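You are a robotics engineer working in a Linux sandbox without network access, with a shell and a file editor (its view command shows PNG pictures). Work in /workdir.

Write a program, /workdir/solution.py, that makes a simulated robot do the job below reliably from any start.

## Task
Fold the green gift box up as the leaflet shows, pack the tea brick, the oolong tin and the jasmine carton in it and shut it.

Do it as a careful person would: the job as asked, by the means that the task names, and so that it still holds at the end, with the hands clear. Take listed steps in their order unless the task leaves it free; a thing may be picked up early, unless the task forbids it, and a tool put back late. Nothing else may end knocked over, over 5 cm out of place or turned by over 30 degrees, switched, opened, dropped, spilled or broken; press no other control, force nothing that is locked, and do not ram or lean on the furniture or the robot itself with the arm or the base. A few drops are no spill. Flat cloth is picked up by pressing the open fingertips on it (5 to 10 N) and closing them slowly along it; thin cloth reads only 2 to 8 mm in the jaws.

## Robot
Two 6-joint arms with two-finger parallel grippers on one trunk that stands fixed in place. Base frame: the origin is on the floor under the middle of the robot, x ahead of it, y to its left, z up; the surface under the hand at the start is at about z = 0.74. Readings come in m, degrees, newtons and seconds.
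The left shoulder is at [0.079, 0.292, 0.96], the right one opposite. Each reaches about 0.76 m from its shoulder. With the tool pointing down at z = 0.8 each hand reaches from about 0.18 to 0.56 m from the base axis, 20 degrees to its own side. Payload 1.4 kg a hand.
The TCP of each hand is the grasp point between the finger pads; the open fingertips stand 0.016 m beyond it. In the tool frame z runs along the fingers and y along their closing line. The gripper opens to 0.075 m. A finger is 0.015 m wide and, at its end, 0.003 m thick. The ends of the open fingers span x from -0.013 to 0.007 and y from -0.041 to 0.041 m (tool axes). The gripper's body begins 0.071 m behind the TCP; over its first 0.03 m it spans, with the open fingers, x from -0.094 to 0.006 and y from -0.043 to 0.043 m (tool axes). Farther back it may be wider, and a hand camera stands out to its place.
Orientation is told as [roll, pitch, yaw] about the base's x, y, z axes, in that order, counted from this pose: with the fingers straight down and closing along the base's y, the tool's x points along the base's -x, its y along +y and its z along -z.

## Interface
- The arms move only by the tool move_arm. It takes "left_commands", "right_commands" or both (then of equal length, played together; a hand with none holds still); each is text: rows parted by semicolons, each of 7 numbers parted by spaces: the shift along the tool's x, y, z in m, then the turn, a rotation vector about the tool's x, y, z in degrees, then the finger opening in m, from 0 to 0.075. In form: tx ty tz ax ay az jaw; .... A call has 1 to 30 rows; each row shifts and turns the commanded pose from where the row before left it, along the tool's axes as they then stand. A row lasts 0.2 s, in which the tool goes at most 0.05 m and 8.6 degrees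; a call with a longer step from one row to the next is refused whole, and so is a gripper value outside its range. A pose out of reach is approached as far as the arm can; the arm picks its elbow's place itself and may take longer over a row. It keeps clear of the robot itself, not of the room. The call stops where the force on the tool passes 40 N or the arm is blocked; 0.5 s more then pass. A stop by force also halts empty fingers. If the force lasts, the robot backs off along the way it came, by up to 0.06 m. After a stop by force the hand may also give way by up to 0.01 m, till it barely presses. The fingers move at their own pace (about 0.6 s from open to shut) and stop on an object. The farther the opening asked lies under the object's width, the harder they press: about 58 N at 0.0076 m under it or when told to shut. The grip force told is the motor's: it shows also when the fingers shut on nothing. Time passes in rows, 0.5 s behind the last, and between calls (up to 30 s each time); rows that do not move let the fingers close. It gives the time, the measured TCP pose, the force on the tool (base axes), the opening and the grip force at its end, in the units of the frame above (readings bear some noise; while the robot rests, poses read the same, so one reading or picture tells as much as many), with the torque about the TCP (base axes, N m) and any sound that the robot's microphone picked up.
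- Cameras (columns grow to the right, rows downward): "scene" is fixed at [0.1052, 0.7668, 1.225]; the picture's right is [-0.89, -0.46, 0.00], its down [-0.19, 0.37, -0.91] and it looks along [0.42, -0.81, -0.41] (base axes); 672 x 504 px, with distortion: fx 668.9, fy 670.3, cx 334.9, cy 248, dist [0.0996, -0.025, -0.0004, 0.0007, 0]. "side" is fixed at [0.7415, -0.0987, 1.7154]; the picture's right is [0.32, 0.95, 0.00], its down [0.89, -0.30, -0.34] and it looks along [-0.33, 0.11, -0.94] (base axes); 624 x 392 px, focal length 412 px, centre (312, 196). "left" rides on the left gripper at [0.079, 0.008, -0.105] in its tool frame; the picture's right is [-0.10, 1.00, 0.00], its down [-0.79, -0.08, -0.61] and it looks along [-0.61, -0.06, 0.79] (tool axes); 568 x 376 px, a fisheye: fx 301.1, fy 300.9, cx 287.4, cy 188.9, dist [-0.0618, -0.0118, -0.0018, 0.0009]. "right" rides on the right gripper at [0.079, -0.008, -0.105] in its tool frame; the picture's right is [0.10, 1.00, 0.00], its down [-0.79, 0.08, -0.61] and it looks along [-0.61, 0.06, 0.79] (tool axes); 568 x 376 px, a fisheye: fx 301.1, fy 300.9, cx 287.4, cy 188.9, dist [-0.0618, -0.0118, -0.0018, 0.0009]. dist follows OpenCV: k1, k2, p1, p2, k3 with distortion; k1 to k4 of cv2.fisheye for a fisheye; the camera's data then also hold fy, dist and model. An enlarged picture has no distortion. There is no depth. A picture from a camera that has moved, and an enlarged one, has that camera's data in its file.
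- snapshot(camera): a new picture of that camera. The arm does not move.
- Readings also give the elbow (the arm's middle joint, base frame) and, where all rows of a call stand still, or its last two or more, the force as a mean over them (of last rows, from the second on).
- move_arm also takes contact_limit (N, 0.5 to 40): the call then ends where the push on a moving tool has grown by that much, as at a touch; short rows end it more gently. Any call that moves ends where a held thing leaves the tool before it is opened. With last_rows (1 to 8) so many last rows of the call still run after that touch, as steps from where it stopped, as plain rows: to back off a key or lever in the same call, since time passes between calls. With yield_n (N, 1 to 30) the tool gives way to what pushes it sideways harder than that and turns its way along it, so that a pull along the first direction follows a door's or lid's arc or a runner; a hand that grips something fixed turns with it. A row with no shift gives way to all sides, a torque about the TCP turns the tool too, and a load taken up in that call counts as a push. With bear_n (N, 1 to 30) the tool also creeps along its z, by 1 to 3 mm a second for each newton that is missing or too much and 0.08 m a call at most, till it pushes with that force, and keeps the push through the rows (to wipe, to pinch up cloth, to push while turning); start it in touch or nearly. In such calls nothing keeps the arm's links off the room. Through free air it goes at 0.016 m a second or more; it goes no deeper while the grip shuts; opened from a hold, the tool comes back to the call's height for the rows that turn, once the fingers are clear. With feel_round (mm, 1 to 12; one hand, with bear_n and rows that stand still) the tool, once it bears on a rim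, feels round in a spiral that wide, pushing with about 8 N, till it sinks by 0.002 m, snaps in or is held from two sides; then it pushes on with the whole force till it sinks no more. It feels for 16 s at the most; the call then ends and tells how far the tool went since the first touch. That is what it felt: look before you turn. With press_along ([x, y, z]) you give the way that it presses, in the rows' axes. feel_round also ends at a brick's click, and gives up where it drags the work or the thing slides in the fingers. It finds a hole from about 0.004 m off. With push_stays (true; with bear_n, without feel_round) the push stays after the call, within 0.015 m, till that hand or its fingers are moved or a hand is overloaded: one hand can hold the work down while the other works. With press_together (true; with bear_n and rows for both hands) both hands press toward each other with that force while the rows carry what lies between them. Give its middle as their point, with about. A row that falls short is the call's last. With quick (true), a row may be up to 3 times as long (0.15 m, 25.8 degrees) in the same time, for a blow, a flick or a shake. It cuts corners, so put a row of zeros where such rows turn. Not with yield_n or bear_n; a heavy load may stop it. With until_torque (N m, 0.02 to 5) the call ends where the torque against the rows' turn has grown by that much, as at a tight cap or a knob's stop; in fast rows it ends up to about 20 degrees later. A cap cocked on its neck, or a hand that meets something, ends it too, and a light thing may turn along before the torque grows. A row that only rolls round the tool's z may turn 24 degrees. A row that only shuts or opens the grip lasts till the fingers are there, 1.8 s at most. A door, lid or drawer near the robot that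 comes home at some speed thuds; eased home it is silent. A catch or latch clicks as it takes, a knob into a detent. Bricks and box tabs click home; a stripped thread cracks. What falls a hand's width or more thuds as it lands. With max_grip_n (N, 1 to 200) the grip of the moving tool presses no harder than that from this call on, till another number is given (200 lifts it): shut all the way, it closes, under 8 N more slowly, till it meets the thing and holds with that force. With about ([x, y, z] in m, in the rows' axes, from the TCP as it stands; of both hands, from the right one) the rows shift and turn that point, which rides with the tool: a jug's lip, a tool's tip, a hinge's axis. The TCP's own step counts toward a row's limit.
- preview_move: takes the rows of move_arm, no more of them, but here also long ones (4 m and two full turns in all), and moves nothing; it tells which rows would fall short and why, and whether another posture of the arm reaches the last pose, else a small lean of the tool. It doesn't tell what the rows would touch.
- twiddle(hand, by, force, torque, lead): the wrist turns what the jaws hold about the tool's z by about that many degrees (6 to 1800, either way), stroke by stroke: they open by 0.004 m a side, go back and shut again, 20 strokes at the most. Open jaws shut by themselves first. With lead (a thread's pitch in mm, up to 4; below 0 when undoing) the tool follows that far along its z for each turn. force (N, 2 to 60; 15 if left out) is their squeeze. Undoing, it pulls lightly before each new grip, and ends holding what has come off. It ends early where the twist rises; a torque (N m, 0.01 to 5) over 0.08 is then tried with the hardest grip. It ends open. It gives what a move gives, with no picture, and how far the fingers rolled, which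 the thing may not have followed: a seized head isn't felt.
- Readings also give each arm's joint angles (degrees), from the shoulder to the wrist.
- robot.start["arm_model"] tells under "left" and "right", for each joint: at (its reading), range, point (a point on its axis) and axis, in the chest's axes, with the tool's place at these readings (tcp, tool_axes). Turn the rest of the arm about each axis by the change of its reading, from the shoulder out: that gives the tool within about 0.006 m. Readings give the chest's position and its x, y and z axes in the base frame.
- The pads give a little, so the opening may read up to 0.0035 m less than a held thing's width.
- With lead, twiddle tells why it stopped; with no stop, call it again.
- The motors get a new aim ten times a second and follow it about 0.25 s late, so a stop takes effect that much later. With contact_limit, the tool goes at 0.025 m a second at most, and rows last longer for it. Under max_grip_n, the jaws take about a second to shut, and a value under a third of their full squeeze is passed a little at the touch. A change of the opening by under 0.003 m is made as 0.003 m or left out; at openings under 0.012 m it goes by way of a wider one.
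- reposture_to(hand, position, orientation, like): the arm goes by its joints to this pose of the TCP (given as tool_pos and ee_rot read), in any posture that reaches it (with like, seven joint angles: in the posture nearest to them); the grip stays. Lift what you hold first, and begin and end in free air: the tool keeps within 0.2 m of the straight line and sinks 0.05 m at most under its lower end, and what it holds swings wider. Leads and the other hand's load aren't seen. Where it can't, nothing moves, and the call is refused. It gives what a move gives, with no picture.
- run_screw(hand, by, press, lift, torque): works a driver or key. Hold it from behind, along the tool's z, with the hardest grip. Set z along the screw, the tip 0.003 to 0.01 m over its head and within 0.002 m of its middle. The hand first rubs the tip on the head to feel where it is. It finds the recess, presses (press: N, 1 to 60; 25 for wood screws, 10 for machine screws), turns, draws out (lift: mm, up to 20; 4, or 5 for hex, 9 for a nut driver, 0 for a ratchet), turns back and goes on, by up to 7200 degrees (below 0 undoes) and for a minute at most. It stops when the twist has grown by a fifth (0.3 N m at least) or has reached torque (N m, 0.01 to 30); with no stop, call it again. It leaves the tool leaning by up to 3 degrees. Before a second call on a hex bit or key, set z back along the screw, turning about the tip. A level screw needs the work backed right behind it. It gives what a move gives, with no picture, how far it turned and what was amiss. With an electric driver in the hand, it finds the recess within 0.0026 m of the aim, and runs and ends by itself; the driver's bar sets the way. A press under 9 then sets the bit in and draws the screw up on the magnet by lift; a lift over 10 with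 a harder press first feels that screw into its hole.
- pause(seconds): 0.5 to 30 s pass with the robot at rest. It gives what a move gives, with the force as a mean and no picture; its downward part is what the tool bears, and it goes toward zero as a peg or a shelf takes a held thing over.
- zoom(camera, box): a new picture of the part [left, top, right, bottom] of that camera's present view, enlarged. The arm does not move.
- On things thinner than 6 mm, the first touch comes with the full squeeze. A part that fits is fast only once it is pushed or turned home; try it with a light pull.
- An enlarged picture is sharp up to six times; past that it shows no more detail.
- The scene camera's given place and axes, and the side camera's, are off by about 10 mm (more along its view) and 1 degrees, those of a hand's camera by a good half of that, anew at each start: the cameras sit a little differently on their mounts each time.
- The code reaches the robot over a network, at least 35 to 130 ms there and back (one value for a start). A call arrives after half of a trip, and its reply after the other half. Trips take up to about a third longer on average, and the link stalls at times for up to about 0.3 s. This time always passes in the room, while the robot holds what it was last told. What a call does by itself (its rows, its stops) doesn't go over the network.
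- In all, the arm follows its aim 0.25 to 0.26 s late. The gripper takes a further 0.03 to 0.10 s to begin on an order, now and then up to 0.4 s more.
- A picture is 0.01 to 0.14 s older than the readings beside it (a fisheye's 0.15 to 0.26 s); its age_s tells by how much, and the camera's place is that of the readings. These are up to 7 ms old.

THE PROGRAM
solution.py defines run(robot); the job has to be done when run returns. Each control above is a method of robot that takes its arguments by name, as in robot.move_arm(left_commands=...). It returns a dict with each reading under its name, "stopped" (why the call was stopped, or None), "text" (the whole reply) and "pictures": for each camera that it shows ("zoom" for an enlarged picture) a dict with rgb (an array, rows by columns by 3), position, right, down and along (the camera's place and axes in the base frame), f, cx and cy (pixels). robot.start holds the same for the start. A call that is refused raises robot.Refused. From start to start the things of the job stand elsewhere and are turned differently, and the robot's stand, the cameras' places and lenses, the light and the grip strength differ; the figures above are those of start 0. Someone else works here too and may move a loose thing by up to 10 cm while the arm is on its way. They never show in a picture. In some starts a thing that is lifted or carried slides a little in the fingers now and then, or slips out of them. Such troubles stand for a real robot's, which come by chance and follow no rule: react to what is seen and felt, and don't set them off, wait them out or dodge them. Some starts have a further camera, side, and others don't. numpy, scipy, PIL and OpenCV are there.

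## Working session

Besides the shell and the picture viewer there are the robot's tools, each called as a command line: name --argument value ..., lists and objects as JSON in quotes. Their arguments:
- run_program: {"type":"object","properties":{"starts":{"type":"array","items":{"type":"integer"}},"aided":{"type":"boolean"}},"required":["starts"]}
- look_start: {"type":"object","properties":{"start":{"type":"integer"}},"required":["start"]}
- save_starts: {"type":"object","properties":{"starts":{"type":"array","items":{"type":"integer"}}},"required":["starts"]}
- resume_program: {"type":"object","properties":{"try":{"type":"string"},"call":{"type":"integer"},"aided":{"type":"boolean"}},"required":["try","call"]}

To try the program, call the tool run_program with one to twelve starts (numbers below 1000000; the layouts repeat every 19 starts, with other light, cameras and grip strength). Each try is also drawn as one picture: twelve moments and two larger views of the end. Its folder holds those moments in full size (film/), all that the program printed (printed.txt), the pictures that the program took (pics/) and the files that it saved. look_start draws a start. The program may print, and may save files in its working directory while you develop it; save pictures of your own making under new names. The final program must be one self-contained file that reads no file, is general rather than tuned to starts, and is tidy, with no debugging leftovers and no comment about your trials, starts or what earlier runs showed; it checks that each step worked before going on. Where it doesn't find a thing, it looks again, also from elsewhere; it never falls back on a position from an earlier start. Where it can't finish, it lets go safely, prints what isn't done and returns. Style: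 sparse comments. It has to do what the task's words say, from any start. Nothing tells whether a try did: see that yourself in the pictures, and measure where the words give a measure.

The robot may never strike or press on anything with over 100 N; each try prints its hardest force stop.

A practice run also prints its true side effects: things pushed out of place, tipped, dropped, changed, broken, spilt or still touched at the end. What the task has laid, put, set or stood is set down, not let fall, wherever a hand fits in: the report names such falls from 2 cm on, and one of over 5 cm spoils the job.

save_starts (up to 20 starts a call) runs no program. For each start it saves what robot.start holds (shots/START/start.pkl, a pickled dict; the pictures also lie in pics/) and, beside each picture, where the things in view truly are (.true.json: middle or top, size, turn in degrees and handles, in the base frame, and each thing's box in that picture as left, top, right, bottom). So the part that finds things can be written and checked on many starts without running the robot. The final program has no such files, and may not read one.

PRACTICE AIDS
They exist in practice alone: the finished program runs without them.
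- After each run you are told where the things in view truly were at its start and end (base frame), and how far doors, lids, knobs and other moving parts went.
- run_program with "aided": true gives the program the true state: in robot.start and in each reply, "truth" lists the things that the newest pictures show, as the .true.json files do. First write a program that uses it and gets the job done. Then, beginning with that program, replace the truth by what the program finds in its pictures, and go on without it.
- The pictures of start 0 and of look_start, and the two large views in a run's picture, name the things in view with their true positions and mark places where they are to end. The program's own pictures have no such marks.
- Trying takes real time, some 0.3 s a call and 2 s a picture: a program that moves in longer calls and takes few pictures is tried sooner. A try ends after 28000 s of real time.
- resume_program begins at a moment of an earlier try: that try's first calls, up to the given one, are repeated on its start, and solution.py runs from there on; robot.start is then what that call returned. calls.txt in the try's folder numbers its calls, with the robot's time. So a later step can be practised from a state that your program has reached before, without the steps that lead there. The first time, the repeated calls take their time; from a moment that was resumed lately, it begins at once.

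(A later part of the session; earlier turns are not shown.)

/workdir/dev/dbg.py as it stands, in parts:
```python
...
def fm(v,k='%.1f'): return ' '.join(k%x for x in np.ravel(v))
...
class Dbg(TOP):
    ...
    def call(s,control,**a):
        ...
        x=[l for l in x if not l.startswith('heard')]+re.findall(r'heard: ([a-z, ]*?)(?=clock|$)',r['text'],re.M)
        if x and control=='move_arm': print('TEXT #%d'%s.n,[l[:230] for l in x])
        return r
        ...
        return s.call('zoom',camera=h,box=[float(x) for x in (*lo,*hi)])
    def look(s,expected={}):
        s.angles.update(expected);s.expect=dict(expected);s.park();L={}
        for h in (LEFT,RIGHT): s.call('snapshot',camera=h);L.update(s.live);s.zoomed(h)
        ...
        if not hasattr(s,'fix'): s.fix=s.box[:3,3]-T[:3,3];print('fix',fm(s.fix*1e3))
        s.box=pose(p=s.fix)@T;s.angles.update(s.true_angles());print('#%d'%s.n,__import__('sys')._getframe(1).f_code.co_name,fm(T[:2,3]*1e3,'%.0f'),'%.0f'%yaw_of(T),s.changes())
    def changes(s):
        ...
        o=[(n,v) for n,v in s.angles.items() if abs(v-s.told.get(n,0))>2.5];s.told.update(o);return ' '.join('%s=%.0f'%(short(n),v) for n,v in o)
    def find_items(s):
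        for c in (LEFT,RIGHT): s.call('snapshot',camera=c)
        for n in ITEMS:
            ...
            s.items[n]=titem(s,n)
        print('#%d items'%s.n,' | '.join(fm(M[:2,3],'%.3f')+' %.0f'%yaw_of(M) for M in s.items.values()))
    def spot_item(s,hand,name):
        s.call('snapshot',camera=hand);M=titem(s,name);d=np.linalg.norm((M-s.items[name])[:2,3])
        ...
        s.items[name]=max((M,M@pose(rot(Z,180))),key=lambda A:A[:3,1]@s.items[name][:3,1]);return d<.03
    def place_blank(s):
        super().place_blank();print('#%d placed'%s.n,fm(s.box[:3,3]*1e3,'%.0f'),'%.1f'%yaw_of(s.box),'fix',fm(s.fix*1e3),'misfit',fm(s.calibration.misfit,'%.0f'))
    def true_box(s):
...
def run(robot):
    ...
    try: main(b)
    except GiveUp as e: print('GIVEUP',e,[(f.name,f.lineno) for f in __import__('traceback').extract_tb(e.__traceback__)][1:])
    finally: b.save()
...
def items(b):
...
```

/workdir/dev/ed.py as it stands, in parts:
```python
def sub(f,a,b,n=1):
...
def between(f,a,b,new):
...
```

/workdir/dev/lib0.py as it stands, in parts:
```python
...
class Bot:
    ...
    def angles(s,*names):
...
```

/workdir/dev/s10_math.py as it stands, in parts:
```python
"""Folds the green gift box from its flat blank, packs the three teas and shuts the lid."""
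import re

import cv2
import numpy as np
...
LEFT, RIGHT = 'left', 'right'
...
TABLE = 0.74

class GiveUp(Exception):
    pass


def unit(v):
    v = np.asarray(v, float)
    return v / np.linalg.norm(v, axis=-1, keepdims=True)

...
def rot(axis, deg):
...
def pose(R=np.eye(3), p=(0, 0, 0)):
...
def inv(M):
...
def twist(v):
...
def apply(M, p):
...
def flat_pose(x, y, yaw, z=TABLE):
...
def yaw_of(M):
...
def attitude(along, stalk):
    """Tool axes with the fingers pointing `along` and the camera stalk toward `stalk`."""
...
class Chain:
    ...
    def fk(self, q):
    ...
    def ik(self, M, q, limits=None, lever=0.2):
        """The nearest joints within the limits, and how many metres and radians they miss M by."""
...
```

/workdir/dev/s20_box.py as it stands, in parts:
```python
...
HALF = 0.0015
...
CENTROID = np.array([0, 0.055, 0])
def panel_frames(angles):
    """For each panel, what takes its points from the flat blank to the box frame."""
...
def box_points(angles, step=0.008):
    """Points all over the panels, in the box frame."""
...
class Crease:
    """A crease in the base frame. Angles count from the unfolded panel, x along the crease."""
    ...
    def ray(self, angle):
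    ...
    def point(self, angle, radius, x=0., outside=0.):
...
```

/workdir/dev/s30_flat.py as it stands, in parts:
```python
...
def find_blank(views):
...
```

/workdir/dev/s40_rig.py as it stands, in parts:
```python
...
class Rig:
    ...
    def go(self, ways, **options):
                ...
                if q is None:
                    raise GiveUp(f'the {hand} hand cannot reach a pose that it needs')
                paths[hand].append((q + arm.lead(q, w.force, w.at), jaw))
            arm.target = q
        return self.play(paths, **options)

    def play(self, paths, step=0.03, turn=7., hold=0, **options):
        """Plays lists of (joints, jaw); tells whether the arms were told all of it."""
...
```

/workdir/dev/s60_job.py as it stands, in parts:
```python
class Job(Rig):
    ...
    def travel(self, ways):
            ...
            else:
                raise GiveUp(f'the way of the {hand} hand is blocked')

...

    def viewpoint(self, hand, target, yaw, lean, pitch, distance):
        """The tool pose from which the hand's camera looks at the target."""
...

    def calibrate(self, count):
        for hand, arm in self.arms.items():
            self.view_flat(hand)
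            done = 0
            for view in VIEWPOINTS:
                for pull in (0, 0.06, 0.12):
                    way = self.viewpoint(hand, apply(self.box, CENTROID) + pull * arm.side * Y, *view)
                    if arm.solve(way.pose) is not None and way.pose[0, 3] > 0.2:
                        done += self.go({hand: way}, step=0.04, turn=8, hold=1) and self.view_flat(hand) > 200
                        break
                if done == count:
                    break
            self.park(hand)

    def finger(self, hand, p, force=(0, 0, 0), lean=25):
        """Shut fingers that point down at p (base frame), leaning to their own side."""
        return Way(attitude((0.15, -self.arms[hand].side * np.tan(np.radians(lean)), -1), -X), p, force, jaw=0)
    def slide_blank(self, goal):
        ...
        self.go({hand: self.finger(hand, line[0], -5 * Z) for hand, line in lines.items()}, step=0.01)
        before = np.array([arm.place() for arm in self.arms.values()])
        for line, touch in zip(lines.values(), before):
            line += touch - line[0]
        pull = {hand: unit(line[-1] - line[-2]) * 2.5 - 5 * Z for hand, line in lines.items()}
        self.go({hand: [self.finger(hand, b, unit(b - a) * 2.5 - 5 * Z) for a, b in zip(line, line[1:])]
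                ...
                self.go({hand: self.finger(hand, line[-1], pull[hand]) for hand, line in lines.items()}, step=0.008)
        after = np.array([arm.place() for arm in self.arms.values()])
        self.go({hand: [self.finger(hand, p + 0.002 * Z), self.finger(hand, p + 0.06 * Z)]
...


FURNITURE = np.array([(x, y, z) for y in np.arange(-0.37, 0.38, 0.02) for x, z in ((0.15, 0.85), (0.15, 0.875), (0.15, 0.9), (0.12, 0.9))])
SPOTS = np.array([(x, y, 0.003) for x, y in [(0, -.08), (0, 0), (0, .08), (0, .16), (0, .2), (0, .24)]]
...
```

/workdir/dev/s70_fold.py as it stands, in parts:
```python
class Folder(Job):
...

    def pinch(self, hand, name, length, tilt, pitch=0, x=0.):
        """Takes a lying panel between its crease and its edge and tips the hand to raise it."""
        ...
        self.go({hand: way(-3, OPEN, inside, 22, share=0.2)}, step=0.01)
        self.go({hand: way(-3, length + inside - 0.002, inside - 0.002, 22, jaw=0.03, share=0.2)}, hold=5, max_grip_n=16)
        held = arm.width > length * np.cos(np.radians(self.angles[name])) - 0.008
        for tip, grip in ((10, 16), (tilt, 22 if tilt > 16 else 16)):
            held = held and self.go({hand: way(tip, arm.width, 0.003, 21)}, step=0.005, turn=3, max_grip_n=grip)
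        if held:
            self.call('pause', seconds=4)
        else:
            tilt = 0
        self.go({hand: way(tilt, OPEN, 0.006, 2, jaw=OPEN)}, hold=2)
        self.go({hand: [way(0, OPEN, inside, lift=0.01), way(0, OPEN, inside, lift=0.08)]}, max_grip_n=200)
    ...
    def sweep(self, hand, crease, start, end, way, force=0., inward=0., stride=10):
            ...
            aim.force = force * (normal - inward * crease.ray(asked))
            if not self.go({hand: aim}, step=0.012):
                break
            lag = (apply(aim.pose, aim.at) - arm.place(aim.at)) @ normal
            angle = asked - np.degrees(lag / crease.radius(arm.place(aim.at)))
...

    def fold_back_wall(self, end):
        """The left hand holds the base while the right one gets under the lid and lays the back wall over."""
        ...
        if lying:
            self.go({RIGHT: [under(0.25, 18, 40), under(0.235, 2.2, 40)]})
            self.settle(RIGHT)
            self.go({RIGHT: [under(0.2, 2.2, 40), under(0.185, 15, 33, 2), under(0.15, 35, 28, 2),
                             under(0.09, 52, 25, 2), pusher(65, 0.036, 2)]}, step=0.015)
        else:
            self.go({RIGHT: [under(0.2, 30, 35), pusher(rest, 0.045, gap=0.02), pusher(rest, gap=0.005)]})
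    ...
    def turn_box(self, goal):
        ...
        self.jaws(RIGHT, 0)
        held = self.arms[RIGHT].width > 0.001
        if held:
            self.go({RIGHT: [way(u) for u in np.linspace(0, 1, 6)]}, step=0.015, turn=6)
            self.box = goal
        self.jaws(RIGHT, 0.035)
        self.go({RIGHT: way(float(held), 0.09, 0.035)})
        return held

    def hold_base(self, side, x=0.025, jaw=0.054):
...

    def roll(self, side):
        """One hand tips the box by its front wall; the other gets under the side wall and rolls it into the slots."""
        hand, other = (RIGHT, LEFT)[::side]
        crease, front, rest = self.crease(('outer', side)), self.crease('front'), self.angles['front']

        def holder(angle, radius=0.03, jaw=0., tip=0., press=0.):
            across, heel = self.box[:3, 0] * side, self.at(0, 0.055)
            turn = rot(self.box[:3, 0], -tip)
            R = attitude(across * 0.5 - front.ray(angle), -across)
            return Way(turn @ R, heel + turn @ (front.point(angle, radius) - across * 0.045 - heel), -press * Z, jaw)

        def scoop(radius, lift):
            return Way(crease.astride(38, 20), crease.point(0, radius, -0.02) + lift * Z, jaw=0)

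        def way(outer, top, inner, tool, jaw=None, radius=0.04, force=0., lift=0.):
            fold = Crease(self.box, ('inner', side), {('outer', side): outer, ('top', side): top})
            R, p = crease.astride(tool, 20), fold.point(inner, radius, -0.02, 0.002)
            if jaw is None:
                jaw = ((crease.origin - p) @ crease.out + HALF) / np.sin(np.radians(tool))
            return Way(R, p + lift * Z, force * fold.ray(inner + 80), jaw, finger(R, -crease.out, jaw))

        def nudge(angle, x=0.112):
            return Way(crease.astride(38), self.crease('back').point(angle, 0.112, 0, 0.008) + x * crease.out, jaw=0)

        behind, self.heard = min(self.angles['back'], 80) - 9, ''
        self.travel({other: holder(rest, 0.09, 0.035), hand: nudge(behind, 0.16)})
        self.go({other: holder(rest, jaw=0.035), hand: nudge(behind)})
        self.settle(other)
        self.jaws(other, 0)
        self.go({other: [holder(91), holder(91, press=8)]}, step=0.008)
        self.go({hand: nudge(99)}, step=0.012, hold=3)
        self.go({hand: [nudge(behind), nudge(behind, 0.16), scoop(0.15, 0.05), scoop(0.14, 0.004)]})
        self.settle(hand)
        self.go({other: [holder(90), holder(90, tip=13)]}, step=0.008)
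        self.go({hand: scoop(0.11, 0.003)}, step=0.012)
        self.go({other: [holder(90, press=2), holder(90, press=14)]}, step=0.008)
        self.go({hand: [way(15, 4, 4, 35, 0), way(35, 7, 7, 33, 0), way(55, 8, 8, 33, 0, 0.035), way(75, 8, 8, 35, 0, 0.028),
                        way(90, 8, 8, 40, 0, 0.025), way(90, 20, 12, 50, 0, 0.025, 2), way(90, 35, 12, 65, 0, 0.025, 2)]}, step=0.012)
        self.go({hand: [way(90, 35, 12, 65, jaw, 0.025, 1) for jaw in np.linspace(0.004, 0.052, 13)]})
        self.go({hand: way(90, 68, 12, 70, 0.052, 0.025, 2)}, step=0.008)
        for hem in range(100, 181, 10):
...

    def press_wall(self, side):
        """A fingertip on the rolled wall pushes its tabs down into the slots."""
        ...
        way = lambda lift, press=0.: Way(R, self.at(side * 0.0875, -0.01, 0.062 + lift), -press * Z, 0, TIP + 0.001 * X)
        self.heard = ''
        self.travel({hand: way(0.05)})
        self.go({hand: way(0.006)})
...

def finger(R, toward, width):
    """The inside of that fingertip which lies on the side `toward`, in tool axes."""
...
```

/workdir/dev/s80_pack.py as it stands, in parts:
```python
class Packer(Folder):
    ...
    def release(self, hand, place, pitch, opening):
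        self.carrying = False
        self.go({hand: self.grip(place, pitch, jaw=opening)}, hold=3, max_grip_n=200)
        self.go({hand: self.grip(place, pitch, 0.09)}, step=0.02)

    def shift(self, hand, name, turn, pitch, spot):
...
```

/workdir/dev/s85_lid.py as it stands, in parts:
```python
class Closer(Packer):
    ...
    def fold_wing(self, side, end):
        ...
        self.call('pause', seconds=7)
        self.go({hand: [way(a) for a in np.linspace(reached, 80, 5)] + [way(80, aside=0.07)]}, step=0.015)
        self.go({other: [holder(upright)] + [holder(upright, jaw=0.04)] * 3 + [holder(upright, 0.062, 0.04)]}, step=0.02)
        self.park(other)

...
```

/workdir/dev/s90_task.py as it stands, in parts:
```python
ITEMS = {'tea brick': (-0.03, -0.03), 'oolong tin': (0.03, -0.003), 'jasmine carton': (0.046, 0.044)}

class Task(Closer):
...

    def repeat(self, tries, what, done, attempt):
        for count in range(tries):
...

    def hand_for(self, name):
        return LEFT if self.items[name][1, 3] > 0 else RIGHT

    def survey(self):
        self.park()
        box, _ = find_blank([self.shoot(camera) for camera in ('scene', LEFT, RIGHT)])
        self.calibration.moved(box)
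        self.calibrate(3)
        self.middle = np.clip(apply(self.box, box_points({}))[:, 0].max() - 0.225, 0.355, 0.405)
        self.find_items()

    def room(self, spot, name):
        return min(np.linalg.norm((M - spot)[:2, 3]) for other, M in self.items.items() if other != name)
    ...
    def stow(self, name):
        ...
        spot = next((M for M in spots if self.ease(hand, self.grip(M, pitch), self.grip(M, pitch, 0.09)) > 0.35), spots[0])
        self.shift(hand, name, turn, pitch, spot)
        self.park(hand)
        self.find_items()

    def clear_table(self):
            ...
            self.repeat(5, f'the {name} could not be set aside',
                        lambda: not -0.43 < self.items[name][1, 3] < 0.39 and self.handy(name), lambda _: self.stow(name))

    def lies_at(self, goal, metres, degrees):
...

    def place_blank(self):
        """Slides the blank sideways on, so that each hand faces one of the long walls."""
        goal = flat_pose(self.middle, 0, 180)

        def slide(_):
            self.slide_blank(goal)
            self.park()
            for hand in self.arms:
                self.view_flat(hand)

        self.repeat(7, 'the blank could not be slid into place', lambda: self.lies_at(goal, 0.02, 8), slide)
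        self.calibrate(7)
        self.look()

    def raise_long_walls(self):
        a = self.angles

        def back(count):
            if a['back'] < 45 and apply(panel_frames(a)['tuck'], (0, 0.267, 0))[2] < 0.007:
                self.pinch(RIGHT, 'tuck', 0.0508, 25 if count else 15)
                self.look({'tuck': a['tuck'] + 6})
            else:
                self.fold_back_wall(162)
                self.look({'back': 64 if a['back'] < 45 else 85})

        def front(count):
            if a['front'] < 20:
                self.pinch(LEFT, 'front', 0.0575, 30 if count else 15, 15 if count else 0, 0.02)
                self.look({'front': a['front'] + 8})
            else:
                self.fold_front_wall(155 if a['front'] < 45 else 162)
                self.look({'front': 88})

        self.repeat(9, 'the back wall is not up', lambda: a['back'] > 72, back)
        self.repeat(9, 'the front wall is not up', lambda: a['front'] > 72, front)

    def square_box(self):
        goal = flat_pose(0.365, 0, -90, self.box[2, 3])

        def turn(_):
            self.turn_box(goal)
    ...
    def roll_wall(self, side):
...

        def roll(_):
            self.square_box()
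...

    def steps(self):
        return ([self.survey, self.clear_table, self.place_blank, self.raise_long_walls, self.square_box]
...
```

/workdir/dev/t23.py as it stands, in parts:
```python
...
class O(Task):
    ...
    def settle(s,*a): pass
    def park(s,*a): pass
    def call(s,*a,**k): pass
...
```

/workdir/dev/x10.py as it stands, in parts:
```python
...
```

```bash
cd /workdir/dev; cat ed.py; python3 - <<'E'
from ed import *
sub('s10','''class GiveUp(Exception):
    pass
''','''class GiveUp(Exception):
    """The job cannot be finished."""


class Hitch(Exception):
    """One attempt has gone wrong; the hands must withdraw before the next."""
''')
sub('s40','''                    raise GiveUp(f'the {hand} hand cannot reach a pose that it needs')
''','''                    raise Hitch(f'the {hand} hand cannot reach a pose that it needs')
''')
sub('s40','''        return self.play(paths, **options)

    def play''','''        if not self.play(paths, **options):
            raise Hitch('a move was stopped')

    def play''')
sub('s60','''                    raise GiveUp(f'the {hand} hand cannot reach a pose that it needs')''','''                    raise Hitch(f'the {hand} hand cannot reach a pose that it needs')''')
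sub('s60','''raise GiveUp(f'the way of the {hand} hand is blocked')''','''raise Hitch(f'the way of the {hand} hand is blocked')''')
between('s60','    def park(','    def viewpoint(','''    def lookout(self, hand):
        """Where the hand stands aside and its camera overlooks the work."""
        eye = np.array([0.25, 0.27 * self.arms[hand].side, TABLE + 0.345])
        return Way(attitude((0.385, 0, TABLE + 0.05) - eye, -X) @ rot(Y, 18), eye, jaw=OPEN, at=CAMERA)

    def parked(self, hand):
        arm = self.arms[hand]
        return np.linalg.norm((arm.pose - self.lookout(hand).pose)[:3, 3]) < 0.02 and arm.jaw == OPEN and not arm.lost

    def park(self, *hands):
        for hand in sorted(hands or self.arms, key=lambda hand: -self.arms[hand].place()[2]):
            if not self.parked(hand):
                self.travel({hand: self.lookout(hand)})

    def withdraw(self):
        """Takes the load off both hands, lets go of the card and draws the fingers back along themselves."""
        busy = [arm for arm in self.arms.values() if arm.place()[2] < TABLE + 0.22]
        for arm in busy:
            self.play({arm.name: [(arm.q, arm.width + 0.02 * (0.0012 < arm.width < 0.05))]}, hold=2, max_grip_n=200)
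        for arm in busy:
            back = arm.chain.ik(pose(p=0.025 * Z) @ arm.chain.fk(arm.q) @ pose(p=-0.06 * Z), arm.q)[0]
            self.play({arm.name: [(back, arm.jaw)]}, step=0.015)
            arm.target = back

    def view_flat(self, hand, view=None):
        picture, camera = view or self.shoot(hand)
        camera = inv(self.box) @ camera
        best = (None, None, 0)
        for nudge in ((0, 0), (.08, 0), (-.08, 0), (0, .08), (0, -.08)):
            fit = fit_flat(picture, fit_flat(picture, camera @ twist(np.r_[0, 0, 0, nudge, 0]))[0], (8, 5, 3, 3))
            best = max(best, fit, key=lambda f: f[2])
            if best[2] > 350:
                break
        if best[2] > 200:
            self.calibration.add(hand, picture, *best[:2])
        return best[2] > 200

    def locate_blank(self, *cameras):
        self.park()
        views = {camera: self.shoot(camera) for camera in (LEFT, RIGHT) + cameras}
        self.calibration.moved(find_blank(views.values())[0])
        return sum(self.view_flat(hand, views[hand]) for hand in self.arms)

''')
between('s60','    def calibrate(','    def finger(','''    def calibrate(self, count):
        for hand, arm in self.arms.items():
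            done = 0
            for view in VIEWPOINTS:
                for pull in (0, 0.06, 0.12):
                    way = self.viewpoint(hand, apply(self.box, CENTROID) + pull * arm.side * Y, *view)
                    if arm.solve(way.pose) is not None and way.pose[0, 3] > 0.2:
                        with suppress(Hitch):
                            self.go({hand: way}, step=0.04, turn=8, hold=1)
                            done += self.view_flat(hand)
                        break
                if done == count:
                    break
            self.park(hand)

''')
sub('s10','import re\n','import re\nfrom contextlib import suppress\n')
between('s60','        after = np.array([arm.place()','FURNITURE =','''        self.go({hand: [self.finger(hand, arm.place() + lift * Z) for lift in (0.002, 0.06)] for hand, arm in self.arms.items()},
                step=0.015)


''')
sub('s60','''        before = np.array([arm.place() for arm in self.arms.values()])
        for line, touch in zip(lines.values(), before):
            line += touch - line[0]
''','''        for hand, line in lines.items():
            line += self.arms[hand].place() - line[0]
''')
# pinch
sub('s70','def pinch(self, hand, name, length, tilt, pitch=0, x=0.):','def pinch(self, hand, name, length, tilt, grip, pitch=0, x=0.):')
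sub('s70','''        held = arm.width > length * np.cos(np.radians(self.angles[name])) - 0.008
        for tip, grip in ((10, 16), (tilt, 22 if tilt > 16 else 16)):
            held = held and self.go({hand: way(tip, arm.width, 0.003, 21)}, step=0.005, turn=3, max_grip_n=grip)
        if held:
            self.call('pause', seconds=4)
        else:
            tilt = 0
''','''        if arm.width > length * np.cos(np.radians(self.angles[name])) - 0.008:
            for tip, force in ((10, min(grip, 16)), (tilt, grip)):
                self.go({hand: way(tip, arm.width, 0.003, 21)}, step=0.005, turn=3, max_grip_n=force)
            self.call('pause', seconds=4)
        else:
            tilt = 0
''')
sub('s70','hold=5, max_grip_n=16)','hold=5, max_grip_n=min(grip, 16))')
sub('s70','''max_grip_n=200)
        return held
''','''max_grip_n=200)
''')
sub('s70','''            if not self.go({hand: aim}, step=0.012):
                break
''','''            self.go({hand: aim}, step=0.012)
''')
sub('s70','''            self.go({RIGHT: [under(0.25, 18, 40), under(0.235, 2.2, 40)]})
            self.settle(RIGHT)
            self.go({RIGHT: [under(0.2, 2.2, 40), under(0.185, 15, 33, 2), under(0.15, 35, 28, 2),
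                             under(0.09, 52, 25, 2), pusher(65, 0.036, 2)]}, step=0.015)
''','''            low = np.interp(self.tuck_height(), (0.008, 0.02), (2.1, 3.4))
            self.go({RIGHT: [under(0.25, 18, 36), under(0.228, low + 1, 36)]})
            self.go({RIGHT: under(0.226, low, 36)})
            self.settle(RIGHT)
            self.go({RIGHT: under(0.201, low + 0.6, 36)}, step=0.005)
            self.go({RIGHT: [under(0.185, 15, 33, 2), under(0.15, 35, 28, 2), under(0.09, 52, 25, 2), pusher(65, 0.036, 2)]}, step=0.015)
''')
sub('s70','''    def fold_back_wall(''','''    def tuck_height(self):
        return apply(panel_frames(self.angles)['tuck'], (0, 0.267, 0))[2]

    def fold_back_wall(''')
sub('s70','''        held = self.arms[RIGHT].width > 0.001
''','''        held = self.arms[RIGHT].width > 0.001
''')
between('s70','    def roll(','    def press_wall(','''    def roll(self, side):
        """One hand holds the box by its front wall; the other gets under the side wall and rolls it into the slots."""
        hand, other = (RIGHT, LEFT)[::side]
        a, start, across = self.angles, self.box, self.box[:3, 0] * side
        wall, front = lambda: self.crease(('outer', side)), self.crease('front')

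        def holder(angle, radius=0.03, jaw=0., tip=0., press=0.):
            turn, heel = rot(start[:3, 0], -tip), apply(start, (0, 0.055, 0))
            R = attitude(across * 0.5 - front.ray(angle), -across)
            return Way(turn @ R, heel + turn @ (front.point(angle, radius) - across * 0.045 - heel), -press * Z, jaw)

        def track():
            self.box = pose(p=0.85 * across * ((self.arms[other].place() - anchor) @ across)) @ start

        def nudge(angle, x=0.112):
            return Way(wall().astride(38), self.crease('back').point(angle, 0.112, 0, 0.008) + x * across, jaw=0)

        def scoop(radius, lift):
            return Way(wall().astride(38, 20), wall().point(0, radius, -0.02) + lift * Z, jaw=0)

        def lifter(angle, radius=0.045, lift=0.):
            R = wall().astride(max(angle - 16, 32), 20)
            return Way(R, wall().point(angle, radius, -0.02, 0.002) + lift * Z, jaw=0.07, at=finger(R, across, 0.07))

        def way(outer, top, inner, tool, jaw=None, radius=0.04, force=0., lift=0.):
            fold = Crease(self.box, ('inner', side), {('outer', side): outer, ('top', side): top})
            R, p = wall().astride(tool, 20), fold.point(inner, radius, -0.02, 0.002)
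            if jaw is None:
                jaw = ((wall().origin - p) @ across + HALF) / np.sin(np.radians(tool))
            return Way(R, p + lift * Z, force * fold.ray(inner + 80), jaw, finger(R, -across, jaw))

        self.heard = ''
        self.travel({other: holder(a['front'], 0.09, 0.035)})
        self.go({other: holder(a['front'], jaw=0.035)})
        self.settle(other)
        self.jaws(other, 0)
        if self.arms[other].width < 0.001:
            raise Hitch('the front wall was missed')
        anchor = self.arms[other].place()
        self.go({other: [holder(91), holder(91, press=8)]}, step=0.008)
        if a['back'] < 84:
            behind = min(a['back'], 80) - 9
            self.travel({hand: nudge(behind, 0.16)})
            self.go({hand: nudge(behind)})
            self.go({hand: nudge(99)}, step=0.012, hold=3)
            self.go({hand: [nudge(behind), nudge(behind, 0.16)]})
        if a['top', side] + a['inner', side] < 50:
            self.travel({hand: scoop(0.15, 0.05)})
            self.go({hand: scoop(0.14, 0.005)})
            self.settle(hand)
            self.go({other: [holder(90), holder(90, tip=13)]}, step=0.008)
            self.go({hand: scoop(0.11, 0.004)}, step=0.008)
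            self.go({other: [holder(90, press=2), holder(90, press=14)]}, step=0.008)
            track()
            self.go({hand: [way(15, 4, 4, 35, 0), way(35, 7, 7, 33, 0), way(55, 8, 8, 33, 0, 0.035), way(75, 8, 8, 35, 0, 0.028),
                            way(90, 8, 8, 40, 0, 0.025), way(90, 20, 12, 50, 0, 0.025, 2), way(90, 35, 12, 65, 0, 0.025, 2)]}, step=0.012)
            track()
            self.go({hand: [way(90, 35, 12, 65, jaw, 0.025, 1) for jaw in np.linspace(0.004, 0.052, 13)]})
            track()
            self.go({hand: way(90, 68, 12, 70, 0.052, 0.025, 2)}, step=0.008)
        else:
            low = max(a['outer', side] - 18, 9)
            self.go({other: holder(90, press=14)}, step=0.008)
            track()
            self.travel({hand: lifter(low, 0.1, 0.03)})
            self.go({hand: [lifter(low, 0.08)] + [lifter(angle) for angle in np.linspace(low, 92, 7)]}, step=0.01)
        for hem in range(100, 181, 10):
            radius, tool = np.interp(hem, (100, 135, 180), (0.027, 0.046, 0.04)), np.interp(hem, (100, 140, 180), (74, 83, 90))
            top = np.interp(hem, (130, 170), (90, 72))
            track()
            self.go({hand: way(90, top, hem - top, tool, radius=radius, force=3)}, step=0.008)
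        for _ in range(20):
            self.go({hand: way(90, 70, 110, 90, 0.002, 0.04)}, hold=4)
            if self.arms[hand].width < 0.0105:
                break
        for jaw in (0.0095, 0.0101, 0.009, 0.0098, 0.0106):
            if self.heard.count('click') < 2:
                self.go({hand: way(90, 90, 90, 90, 0.004, 0.05)}, hold=3)
                self.jaws(hand, jaw, hold=4)
        jaw = 0.03 if 'click' in self.heard else OPEN
        self.go({hand: way(90, 90, 90, 90, jaw, 0.05)}, hold=2)
        self.go({hand: way(90, 90, 90, 90, jaw, 0.05, lift=0.07), other: holder(90)}, step=0.015)
        self.go({other: [holder(90, jaw=0.035)] * 3 + [holder(90, 0.11, 0.035)]}, step=0.02)

''')
sub('s70','''        self.heard = ''
        self.travel({hand: way(0.05)})''','''        self.travel({hand: way(0.05)})''')
sub('s70','''step=0.015)
        return 'click' in self.heard
''','''step=0.015)
''')
sub('s70','''            self.box = goal
        self.jaws(RIGHT, 0.035)
        self.go({RIGHT: way(float(held), 0.09, 0.035)})
        return held
''','''            self.box = goal
        self.jaws(RIGHT, 0.035)
        self.go({RIGHT: way(float(held), 0.09, 0.035)})
''')
between('s90','    def repeat(','    def hand_for(','''    def repeat(self, tries, what, done, attempt, check):
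        """Attempts a step until the check, which is given what the attempt expects, shows it done."""
        for count in range(tries):
            if done():
                return
            try:
                expected = attempt(count)
            except Hitch:
                expected = None
                self.withdraw()
            check(expected)
        if not done():
            raise GiveUp(what)

''')
between('s90','    def survey(','    def room(','''    def survey(self):
        self.locate_blank('scene')
        self.calibrate(3)
        self.middle = np.clip(apply(self.box, box_points({}))[:, 0].max() - 0.225, 0.355, 0.405)
        self.find_items()

''')
sub('s90','''        self.shift(hand, name, turn, pitch, spot)
        self.park(hand)
        self.find_items()
''','''        self.shift(hand, name, turn, pitch, spot)
''')
sub('s90','''self.handy(name), lambda _: self.stow(name))''','''self.handy(name),
                        lambda _: self.stow(name), lambda _: self.find_items())''')
between('s90','    def place_blank(','    def steps(','''    def place_blank(self):
        """Slides the blank sideways on, so that each hand faces one of the long walls."""
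        goal = flat_pose(self.middle, 0, 180)
        self.repeat(9, 'the blank could not be slid into place', lambda: self.lies_at(goal, 0.02, 7),
                    lambda _: self.slide_blank(goal), lambda _: self.locate_blank())
        self.calibrate(7)
        self.look()

    def raise_long_walls(self):
        a = self.angles

        def back(count):
            if a['back'] < 45 and self.tuck_height() < (0.0095 if count < 6 else 0.007):
                self.pinch(RIGHT, 'tuck', 0.0508, 25 if count else 18, GRIPS[count % 3])
                return {'tuck': a['tuck'] + 6}
            self.fold_back_wall(162)
            return {'back': 64 if a['back'] < 45 else 85}

        def front(count):
            if a['front'] < 20:
                self.pinch(LEFT, 'front', 0.0575, 30 if count else 18, GRIPS[count % 3], 15 if count else 0, 0.02)
                return {'front': a['front'] + 8}
            self.fold_front_wall(155 if a['front'] < 45 else 162)
            return {'front': 88}

        self.repeat(14, 'the back wall is not up', lambda: a['back'] > 72, back, self.look)
        self.repeat(14, 'the front wall is not up', lambda: a['front'] > 72, front, self.look)

    def square_box(self):
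        goal = flat_pose(0.365, 0, -90, self.box[2, 3])
        self.repeat(4, 'the box could not be turned to the robot', lambda: self.lies_at(goal, 0.016, 6),
                    lambda _: self.turn_box(goal), self.look)

    def fold_ears(self, side):
        out = lambda: [name for name in (('back ear', side), ('front ear', side)) if self.angles[name] < 72]

        def fold(count):
            self.square_box()
            let_go, ears = self.hold_base(-side), out()
            for ear in ears:
                self.fold_ear(ear, 155 + 3 * count)
            self.go(let_go)
            return dict.fromkeys(ears, 87)

        self.repeat(4, 'an ear is not folded in', lambda: not out(), fold, self.look)

    def roll_wall(self, side):
        a = self.angles

        def roll(_):
            self.square_box()
            if a['top', side] + a['inner', side] > 165 and a['outer', side] > 82:
                self.press_wall(side)
            else:
                self.roll(side)
            return {('outer', side): 90, ('top', side): 82, ('inner', side): 97, 'front': 90, 'back': 90}

        self.repeat(5, 'a side wall is not locked', lambda: a['top', side] > 79.5 and a['outer', side] > 85, roll, self.look)

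    def packed(self, name):
        return (np.abs(apply(inv(self.box), self.items[name][:3, 3])[:2]) < (0.075, 0.04)).all()

    def pack_item(self, name):
        def put(_):
            self.square_box()
            self.pack(self.hand_for(name), name, *ITEMS[name]) if self.handy(name) else self.stow(name)

        def check(_):
            self.look()
            self.find_items()

        self.repeat(6, f'the {name} is not in the box', lambda: self.packed(name), put, check)

    def fold_in_wing(self, side):
        def fold(count):
            self.square_box()
            self.fold_wing(side, 158 + 4 * count)
            return {('wing', side): 91}

        self.repeat(4, 'a wing of the lid is not folded', lambda: self.angles['wing', side] > 84, fold, self.look)

    def shut_lid(self):
        a = self.angles

        def shut(count):
            self.square_box()
            if a['lid'] > 58 and a['tuck'] > 85:
                self.press_lid()
                return {'lid': 90, 'tuck': 90}
            let_go, bent = self.pin_wall(), a['tuck'] > 56
            self.lead_tuck() if bent else self.bend_tuck(120 + 4 * count)
            self.go(let_go)
            return {'lid': 66, 'tuck': 103} if bent else {'lid': -13, 'tuck': 65}

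        self.repeat(7, 'the lid is not shut', lambda: a['lid'] > 87, shut, self.look)

''')
sub('s90','ITEMS = {','GRIPS = 16, 12, 22\nITEMS = {')
s=open('dbg.py').read()
s=s.replace("def look(s,expected={}):\n        s.angles","def look(s,expected=None):\n        expected=expected or {};s.angles")
s=s.replace("__import__('sys')._getframe(1).f_code.co_name,fm(T","fm(T")
s=s.replace("    def find_items(s):\n","    def withdraw(s):\n        e=__import__('sys').exc_info()[1];print('HITCH #%d'%s.n,e,[(f.name,f.lineno) for f in __import__('traceback').extract_tb(e.__traceback__)][2:-1]);super().withdraw()\n    def find_items(s):\n        s.park()\n")
s=s.replace("        if x and control=='move_arm': print('TEXT #%d'%s.n,[l[:230] for l in x])","        x=[l for l in x if 'force on the tool passed' not in l and 'left the tool' not in l or s.carrying]\n        if x and control=='move_arm': print('TEXT #%d'%s.n,[l[:130] for l in x])")
s=s.replace("        print('#%d items'%s.n,' | '.join(fm(M[:2,3],'%.3f')+' %.0f'%yaw_of(M) for M in s.items.values()))\n","")
s=s.replace("'misfit',fm(s.calibration.misfit,'%.0f'))","'misfit %.1f %.0f'%(np.median(s.calibration.misfit),max(s.calibration.misfit)))")
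s=s.replace("print('#%d'%s.n,fm(T[:2,3]*1e3,'%.0f'),'%.0f'%yaw_of(T),s.changes())","o=fm(T[:2,3]*1e3,'%.0f')+' %.0f'%yaw_of(T);print('#%d'%s.n,*([o] if np.abs(T-getattr(s,'Told',0)).max()>.012 else []),s.changes(),end='; ');s.Told=T if np.abs(T-getattr(s,'Told',0)).max()>.012 else s.Told")
s=s.replace("except GiveUp as e:","except (GiveUp,Hitch) as e:")
open('dbg.py','w').write(s)
E
./mk.sh x10.py; grep -n "self.go(" s*.py | grep -E "and|if |return" 
```

```text
def sub(f,a,b,n=1):
    import glob
    f=glob.glob('/workdir/dev/'+f+'*.py')[0];s=open(f).read();assert s.count(a)>=1,(f,a);open(f,'w').write(s.replace(a,b,n))
def between(f,a,b,new):
    "replace from the start of a up to (not including) b"
    import glob
    f=glob.glob('/workdir/dev/'+f+'*.py')[0];s=open(f).read();i=s.index(a);j=s.index(b,i+1) if b else len(s);open(f,'w').write(s[:i]+new+s[j:])
s60_job.py:127:                            self.go({hand: way}, step=0.04, turn=8, hold=1)
s60_job.py:150:        self.go({hand: [self.finger(hand, line[0] + lift * Z) for lift in (0.06, 0.012)] for hand, line in lines.items()})
s60_job.py:151:        self.go({hand: self.finger(hand, line[0], -5 * Z) for hand, line in lines.items()}, step=0.01)
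s60_job.py:155:        self.go({hand: [self.finger(hand, b, unit(b - a) * 2.5 - 5 * Z) for a, b in zip(line, line[1:])]
s60_job.py:161:                self.go({hand: self.finger(hand, line[-1], pull[hand]) for hand, line in lines.items()}, step=0.008)
s60_job.py:162:        self.go({hand: [self.finger(hand, arm.place() + lift * Z) for lift in (0.002, 0.06)] for hand, arm in self.arms.items()},
s70_fold.py:18:        self.go({hand: way(-3, OPEN, inside, lift=0.004)})
s70_fold.py:20:        self.go({hand: way(-3, OPEN, inside, 22, share=0.2)}, step=0.01)
s70_fold.py:21:        self.go({hand: way(-3, length + inside - 0.002, inside - 0.002, 22, jaw=0.03, share=0.2)}, hold=5, max_grip_n=min(grip, 16))
s70_fold.py:24:                self.go({hand: way(tip, arm.width, 0.003, 21)}, step=0.005, turn=3, max_grip_n=force)
s70_fold.py:28:        self.go({hand: way(tilt, OPEN, 0.006, 2, jaw=OPEN)}, hold=2)
s70_fold.py:29:        self.go({hand: [way(0, OPEN, inside, lift=0.01), way(0, OPEN, inside, lift=0.08)]}, max_grip_n=200)
s70_fold.py:38:            self.go({hand: aim}, step=0.012)
s70_fold.py:65:        self.go({LEFT: holder(0, 12 if lying else 9)}, step=0.01)
s70_fold.py:143:        self.go({hand: way(0, 0.008, 0.03)})
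s70_fold.py:145:        self.go({hand: way(0, -0.001, jaw, 3)}, step=0.005)
s70_fold.py:146:        self.go({hand: way(0, 0, jaw, 21)}, step=0.01)
s70_fold.py:163:        self.go({hand: way(rest, 0.015)})
s70_fold.py:164:        self.go({hand: [way(a) for a in np.linspace(rest, end, 10)]}, step=0.012)
s70_fold.py:167:        self.go({hand: [way(a) for a in np.linspace(end, 80, 5)] + [way(70, 0.02, 0.08)]}, step=0.015)
s70_fold.py:212:            self.go({hand: nudge(behind)})
s70_fold.py:213:            self.go({hand: nudge(99)}, step=0.012, hold=3)
s70_fold.py:214:            self.go({hand: [nudge(behind), nudge(behind, 0.16)]})
s70_fold.py:217:            self.go({hand: scoop(0.14, 0.005)})
s70_fold.py:220:            self.go({hand: scoop(0.11, 0.004)}, step=0.008)
s70_fold.py:223:            self.go({hand: [way(15, 4, 4, 35, 0), way(35, 7, 7, 33, 0), way(55, 8, 8, 33, 0, 0.035), way(75, 8, 8, 35, 0, 0.028),
s70_fold.py:226:            self.go({hand: [way(90, 35, 12, 65, jaw, 0.025, 1) for jaw in np.linspace(0.004, 0.052, 13)]})
s70_fold.py:228:            self.go({hand: way(90, 68, 12, 70, 0.052, 0.025, 2)}, step=0.008)
s70_fold.py:234:            self.go({hand: [lifter(low, 0.08)] + [lifter(angle) for angle in np.linspace(low, 92, 7)]}, step=0.01)
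s70_fold.py:239:            self.go({hand: way(90, top, hem - top, tool, radius=radius, force=3)}, step=0.008)
s70_fold.py:241:            self.go({hand: way(90, 70, 110, 90, 0.002, 0.04)}, hold=4)
s70_fold.py:246:                self.go({hand: way(90, 90, 90, 90, 0.004, 0.05)}, hold=3)
s70_fold.py:249:        self.go({hand: way(90, 90, 90, 90, jaw, 0.05)}, hold=2)
s70_fold.py:250:        self.go({hand: way(90, 90, 90, 90, jaw, 0.05, lift=0.07), other: holder(90)}, step=0.015)
s70_fold.py:258:        self.go({hand: way(0.006)})
s70_fold.py:260:        self.go({hand: [way(0, 3), way(0, 22)]}, step=0.008, hold=2)
s70_fold.py:261:        self.go({hand: [way(0), way(0.05)]}, step=0.015)
s80_pack.py:38:        self.go({hand: [self.grip(item, pitch, 0.04, 0.072), self.grip(item, pitch)]}, step=0.02)
s80_pack.py:48:        self.go({hand: self.grip(place, pitch, jaw=opening)}, hold=3, max_grip_n=200)
s80_pack.py:49:        self.go({hand: self.grip(place, pitch, 0.09)}, step=0.02)
s80_pack.py:57:            self.go({hand: [self.grip(M, pitch, 0.035) for M in track]})
s80_pack.py:58:            self.go({hand: self.grip(spot, pitch, press=2)}, step=0.012)
s80_pack.py:68:            self.go({hand: [self.grip(item, 30, 0.03), self.grip(beside, 30, 0.08), self.grip(inside(lowered), 30, 0.075)]})
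s80_pack.py:70:            self.go({hand: self.grip(inside(lowered), 30, 0.003)}, step=0.012)
s80_pack.py:71:            self.go({hand: [self.grip(inside(slid), 30, 0.002), self.grip(inside(slid), 30, press=2)]}, step=0.008)
s85_lid.py:27:        self.go({hand: way(rest, 0.015)})
s85_lid.py:28:        self.go({hand: [way(a) for a in np.linspace(rest, 120, 7)]}, step=0.012)
s85_lid.py:31:        self.go({hand: [way(a) for a in np.linspace(reached, 80, 5)] + [way(80, aside=0.07)]}, step=0.015)
s85_lid.py:40:            self.go({hand: way}, step=0.012)
```

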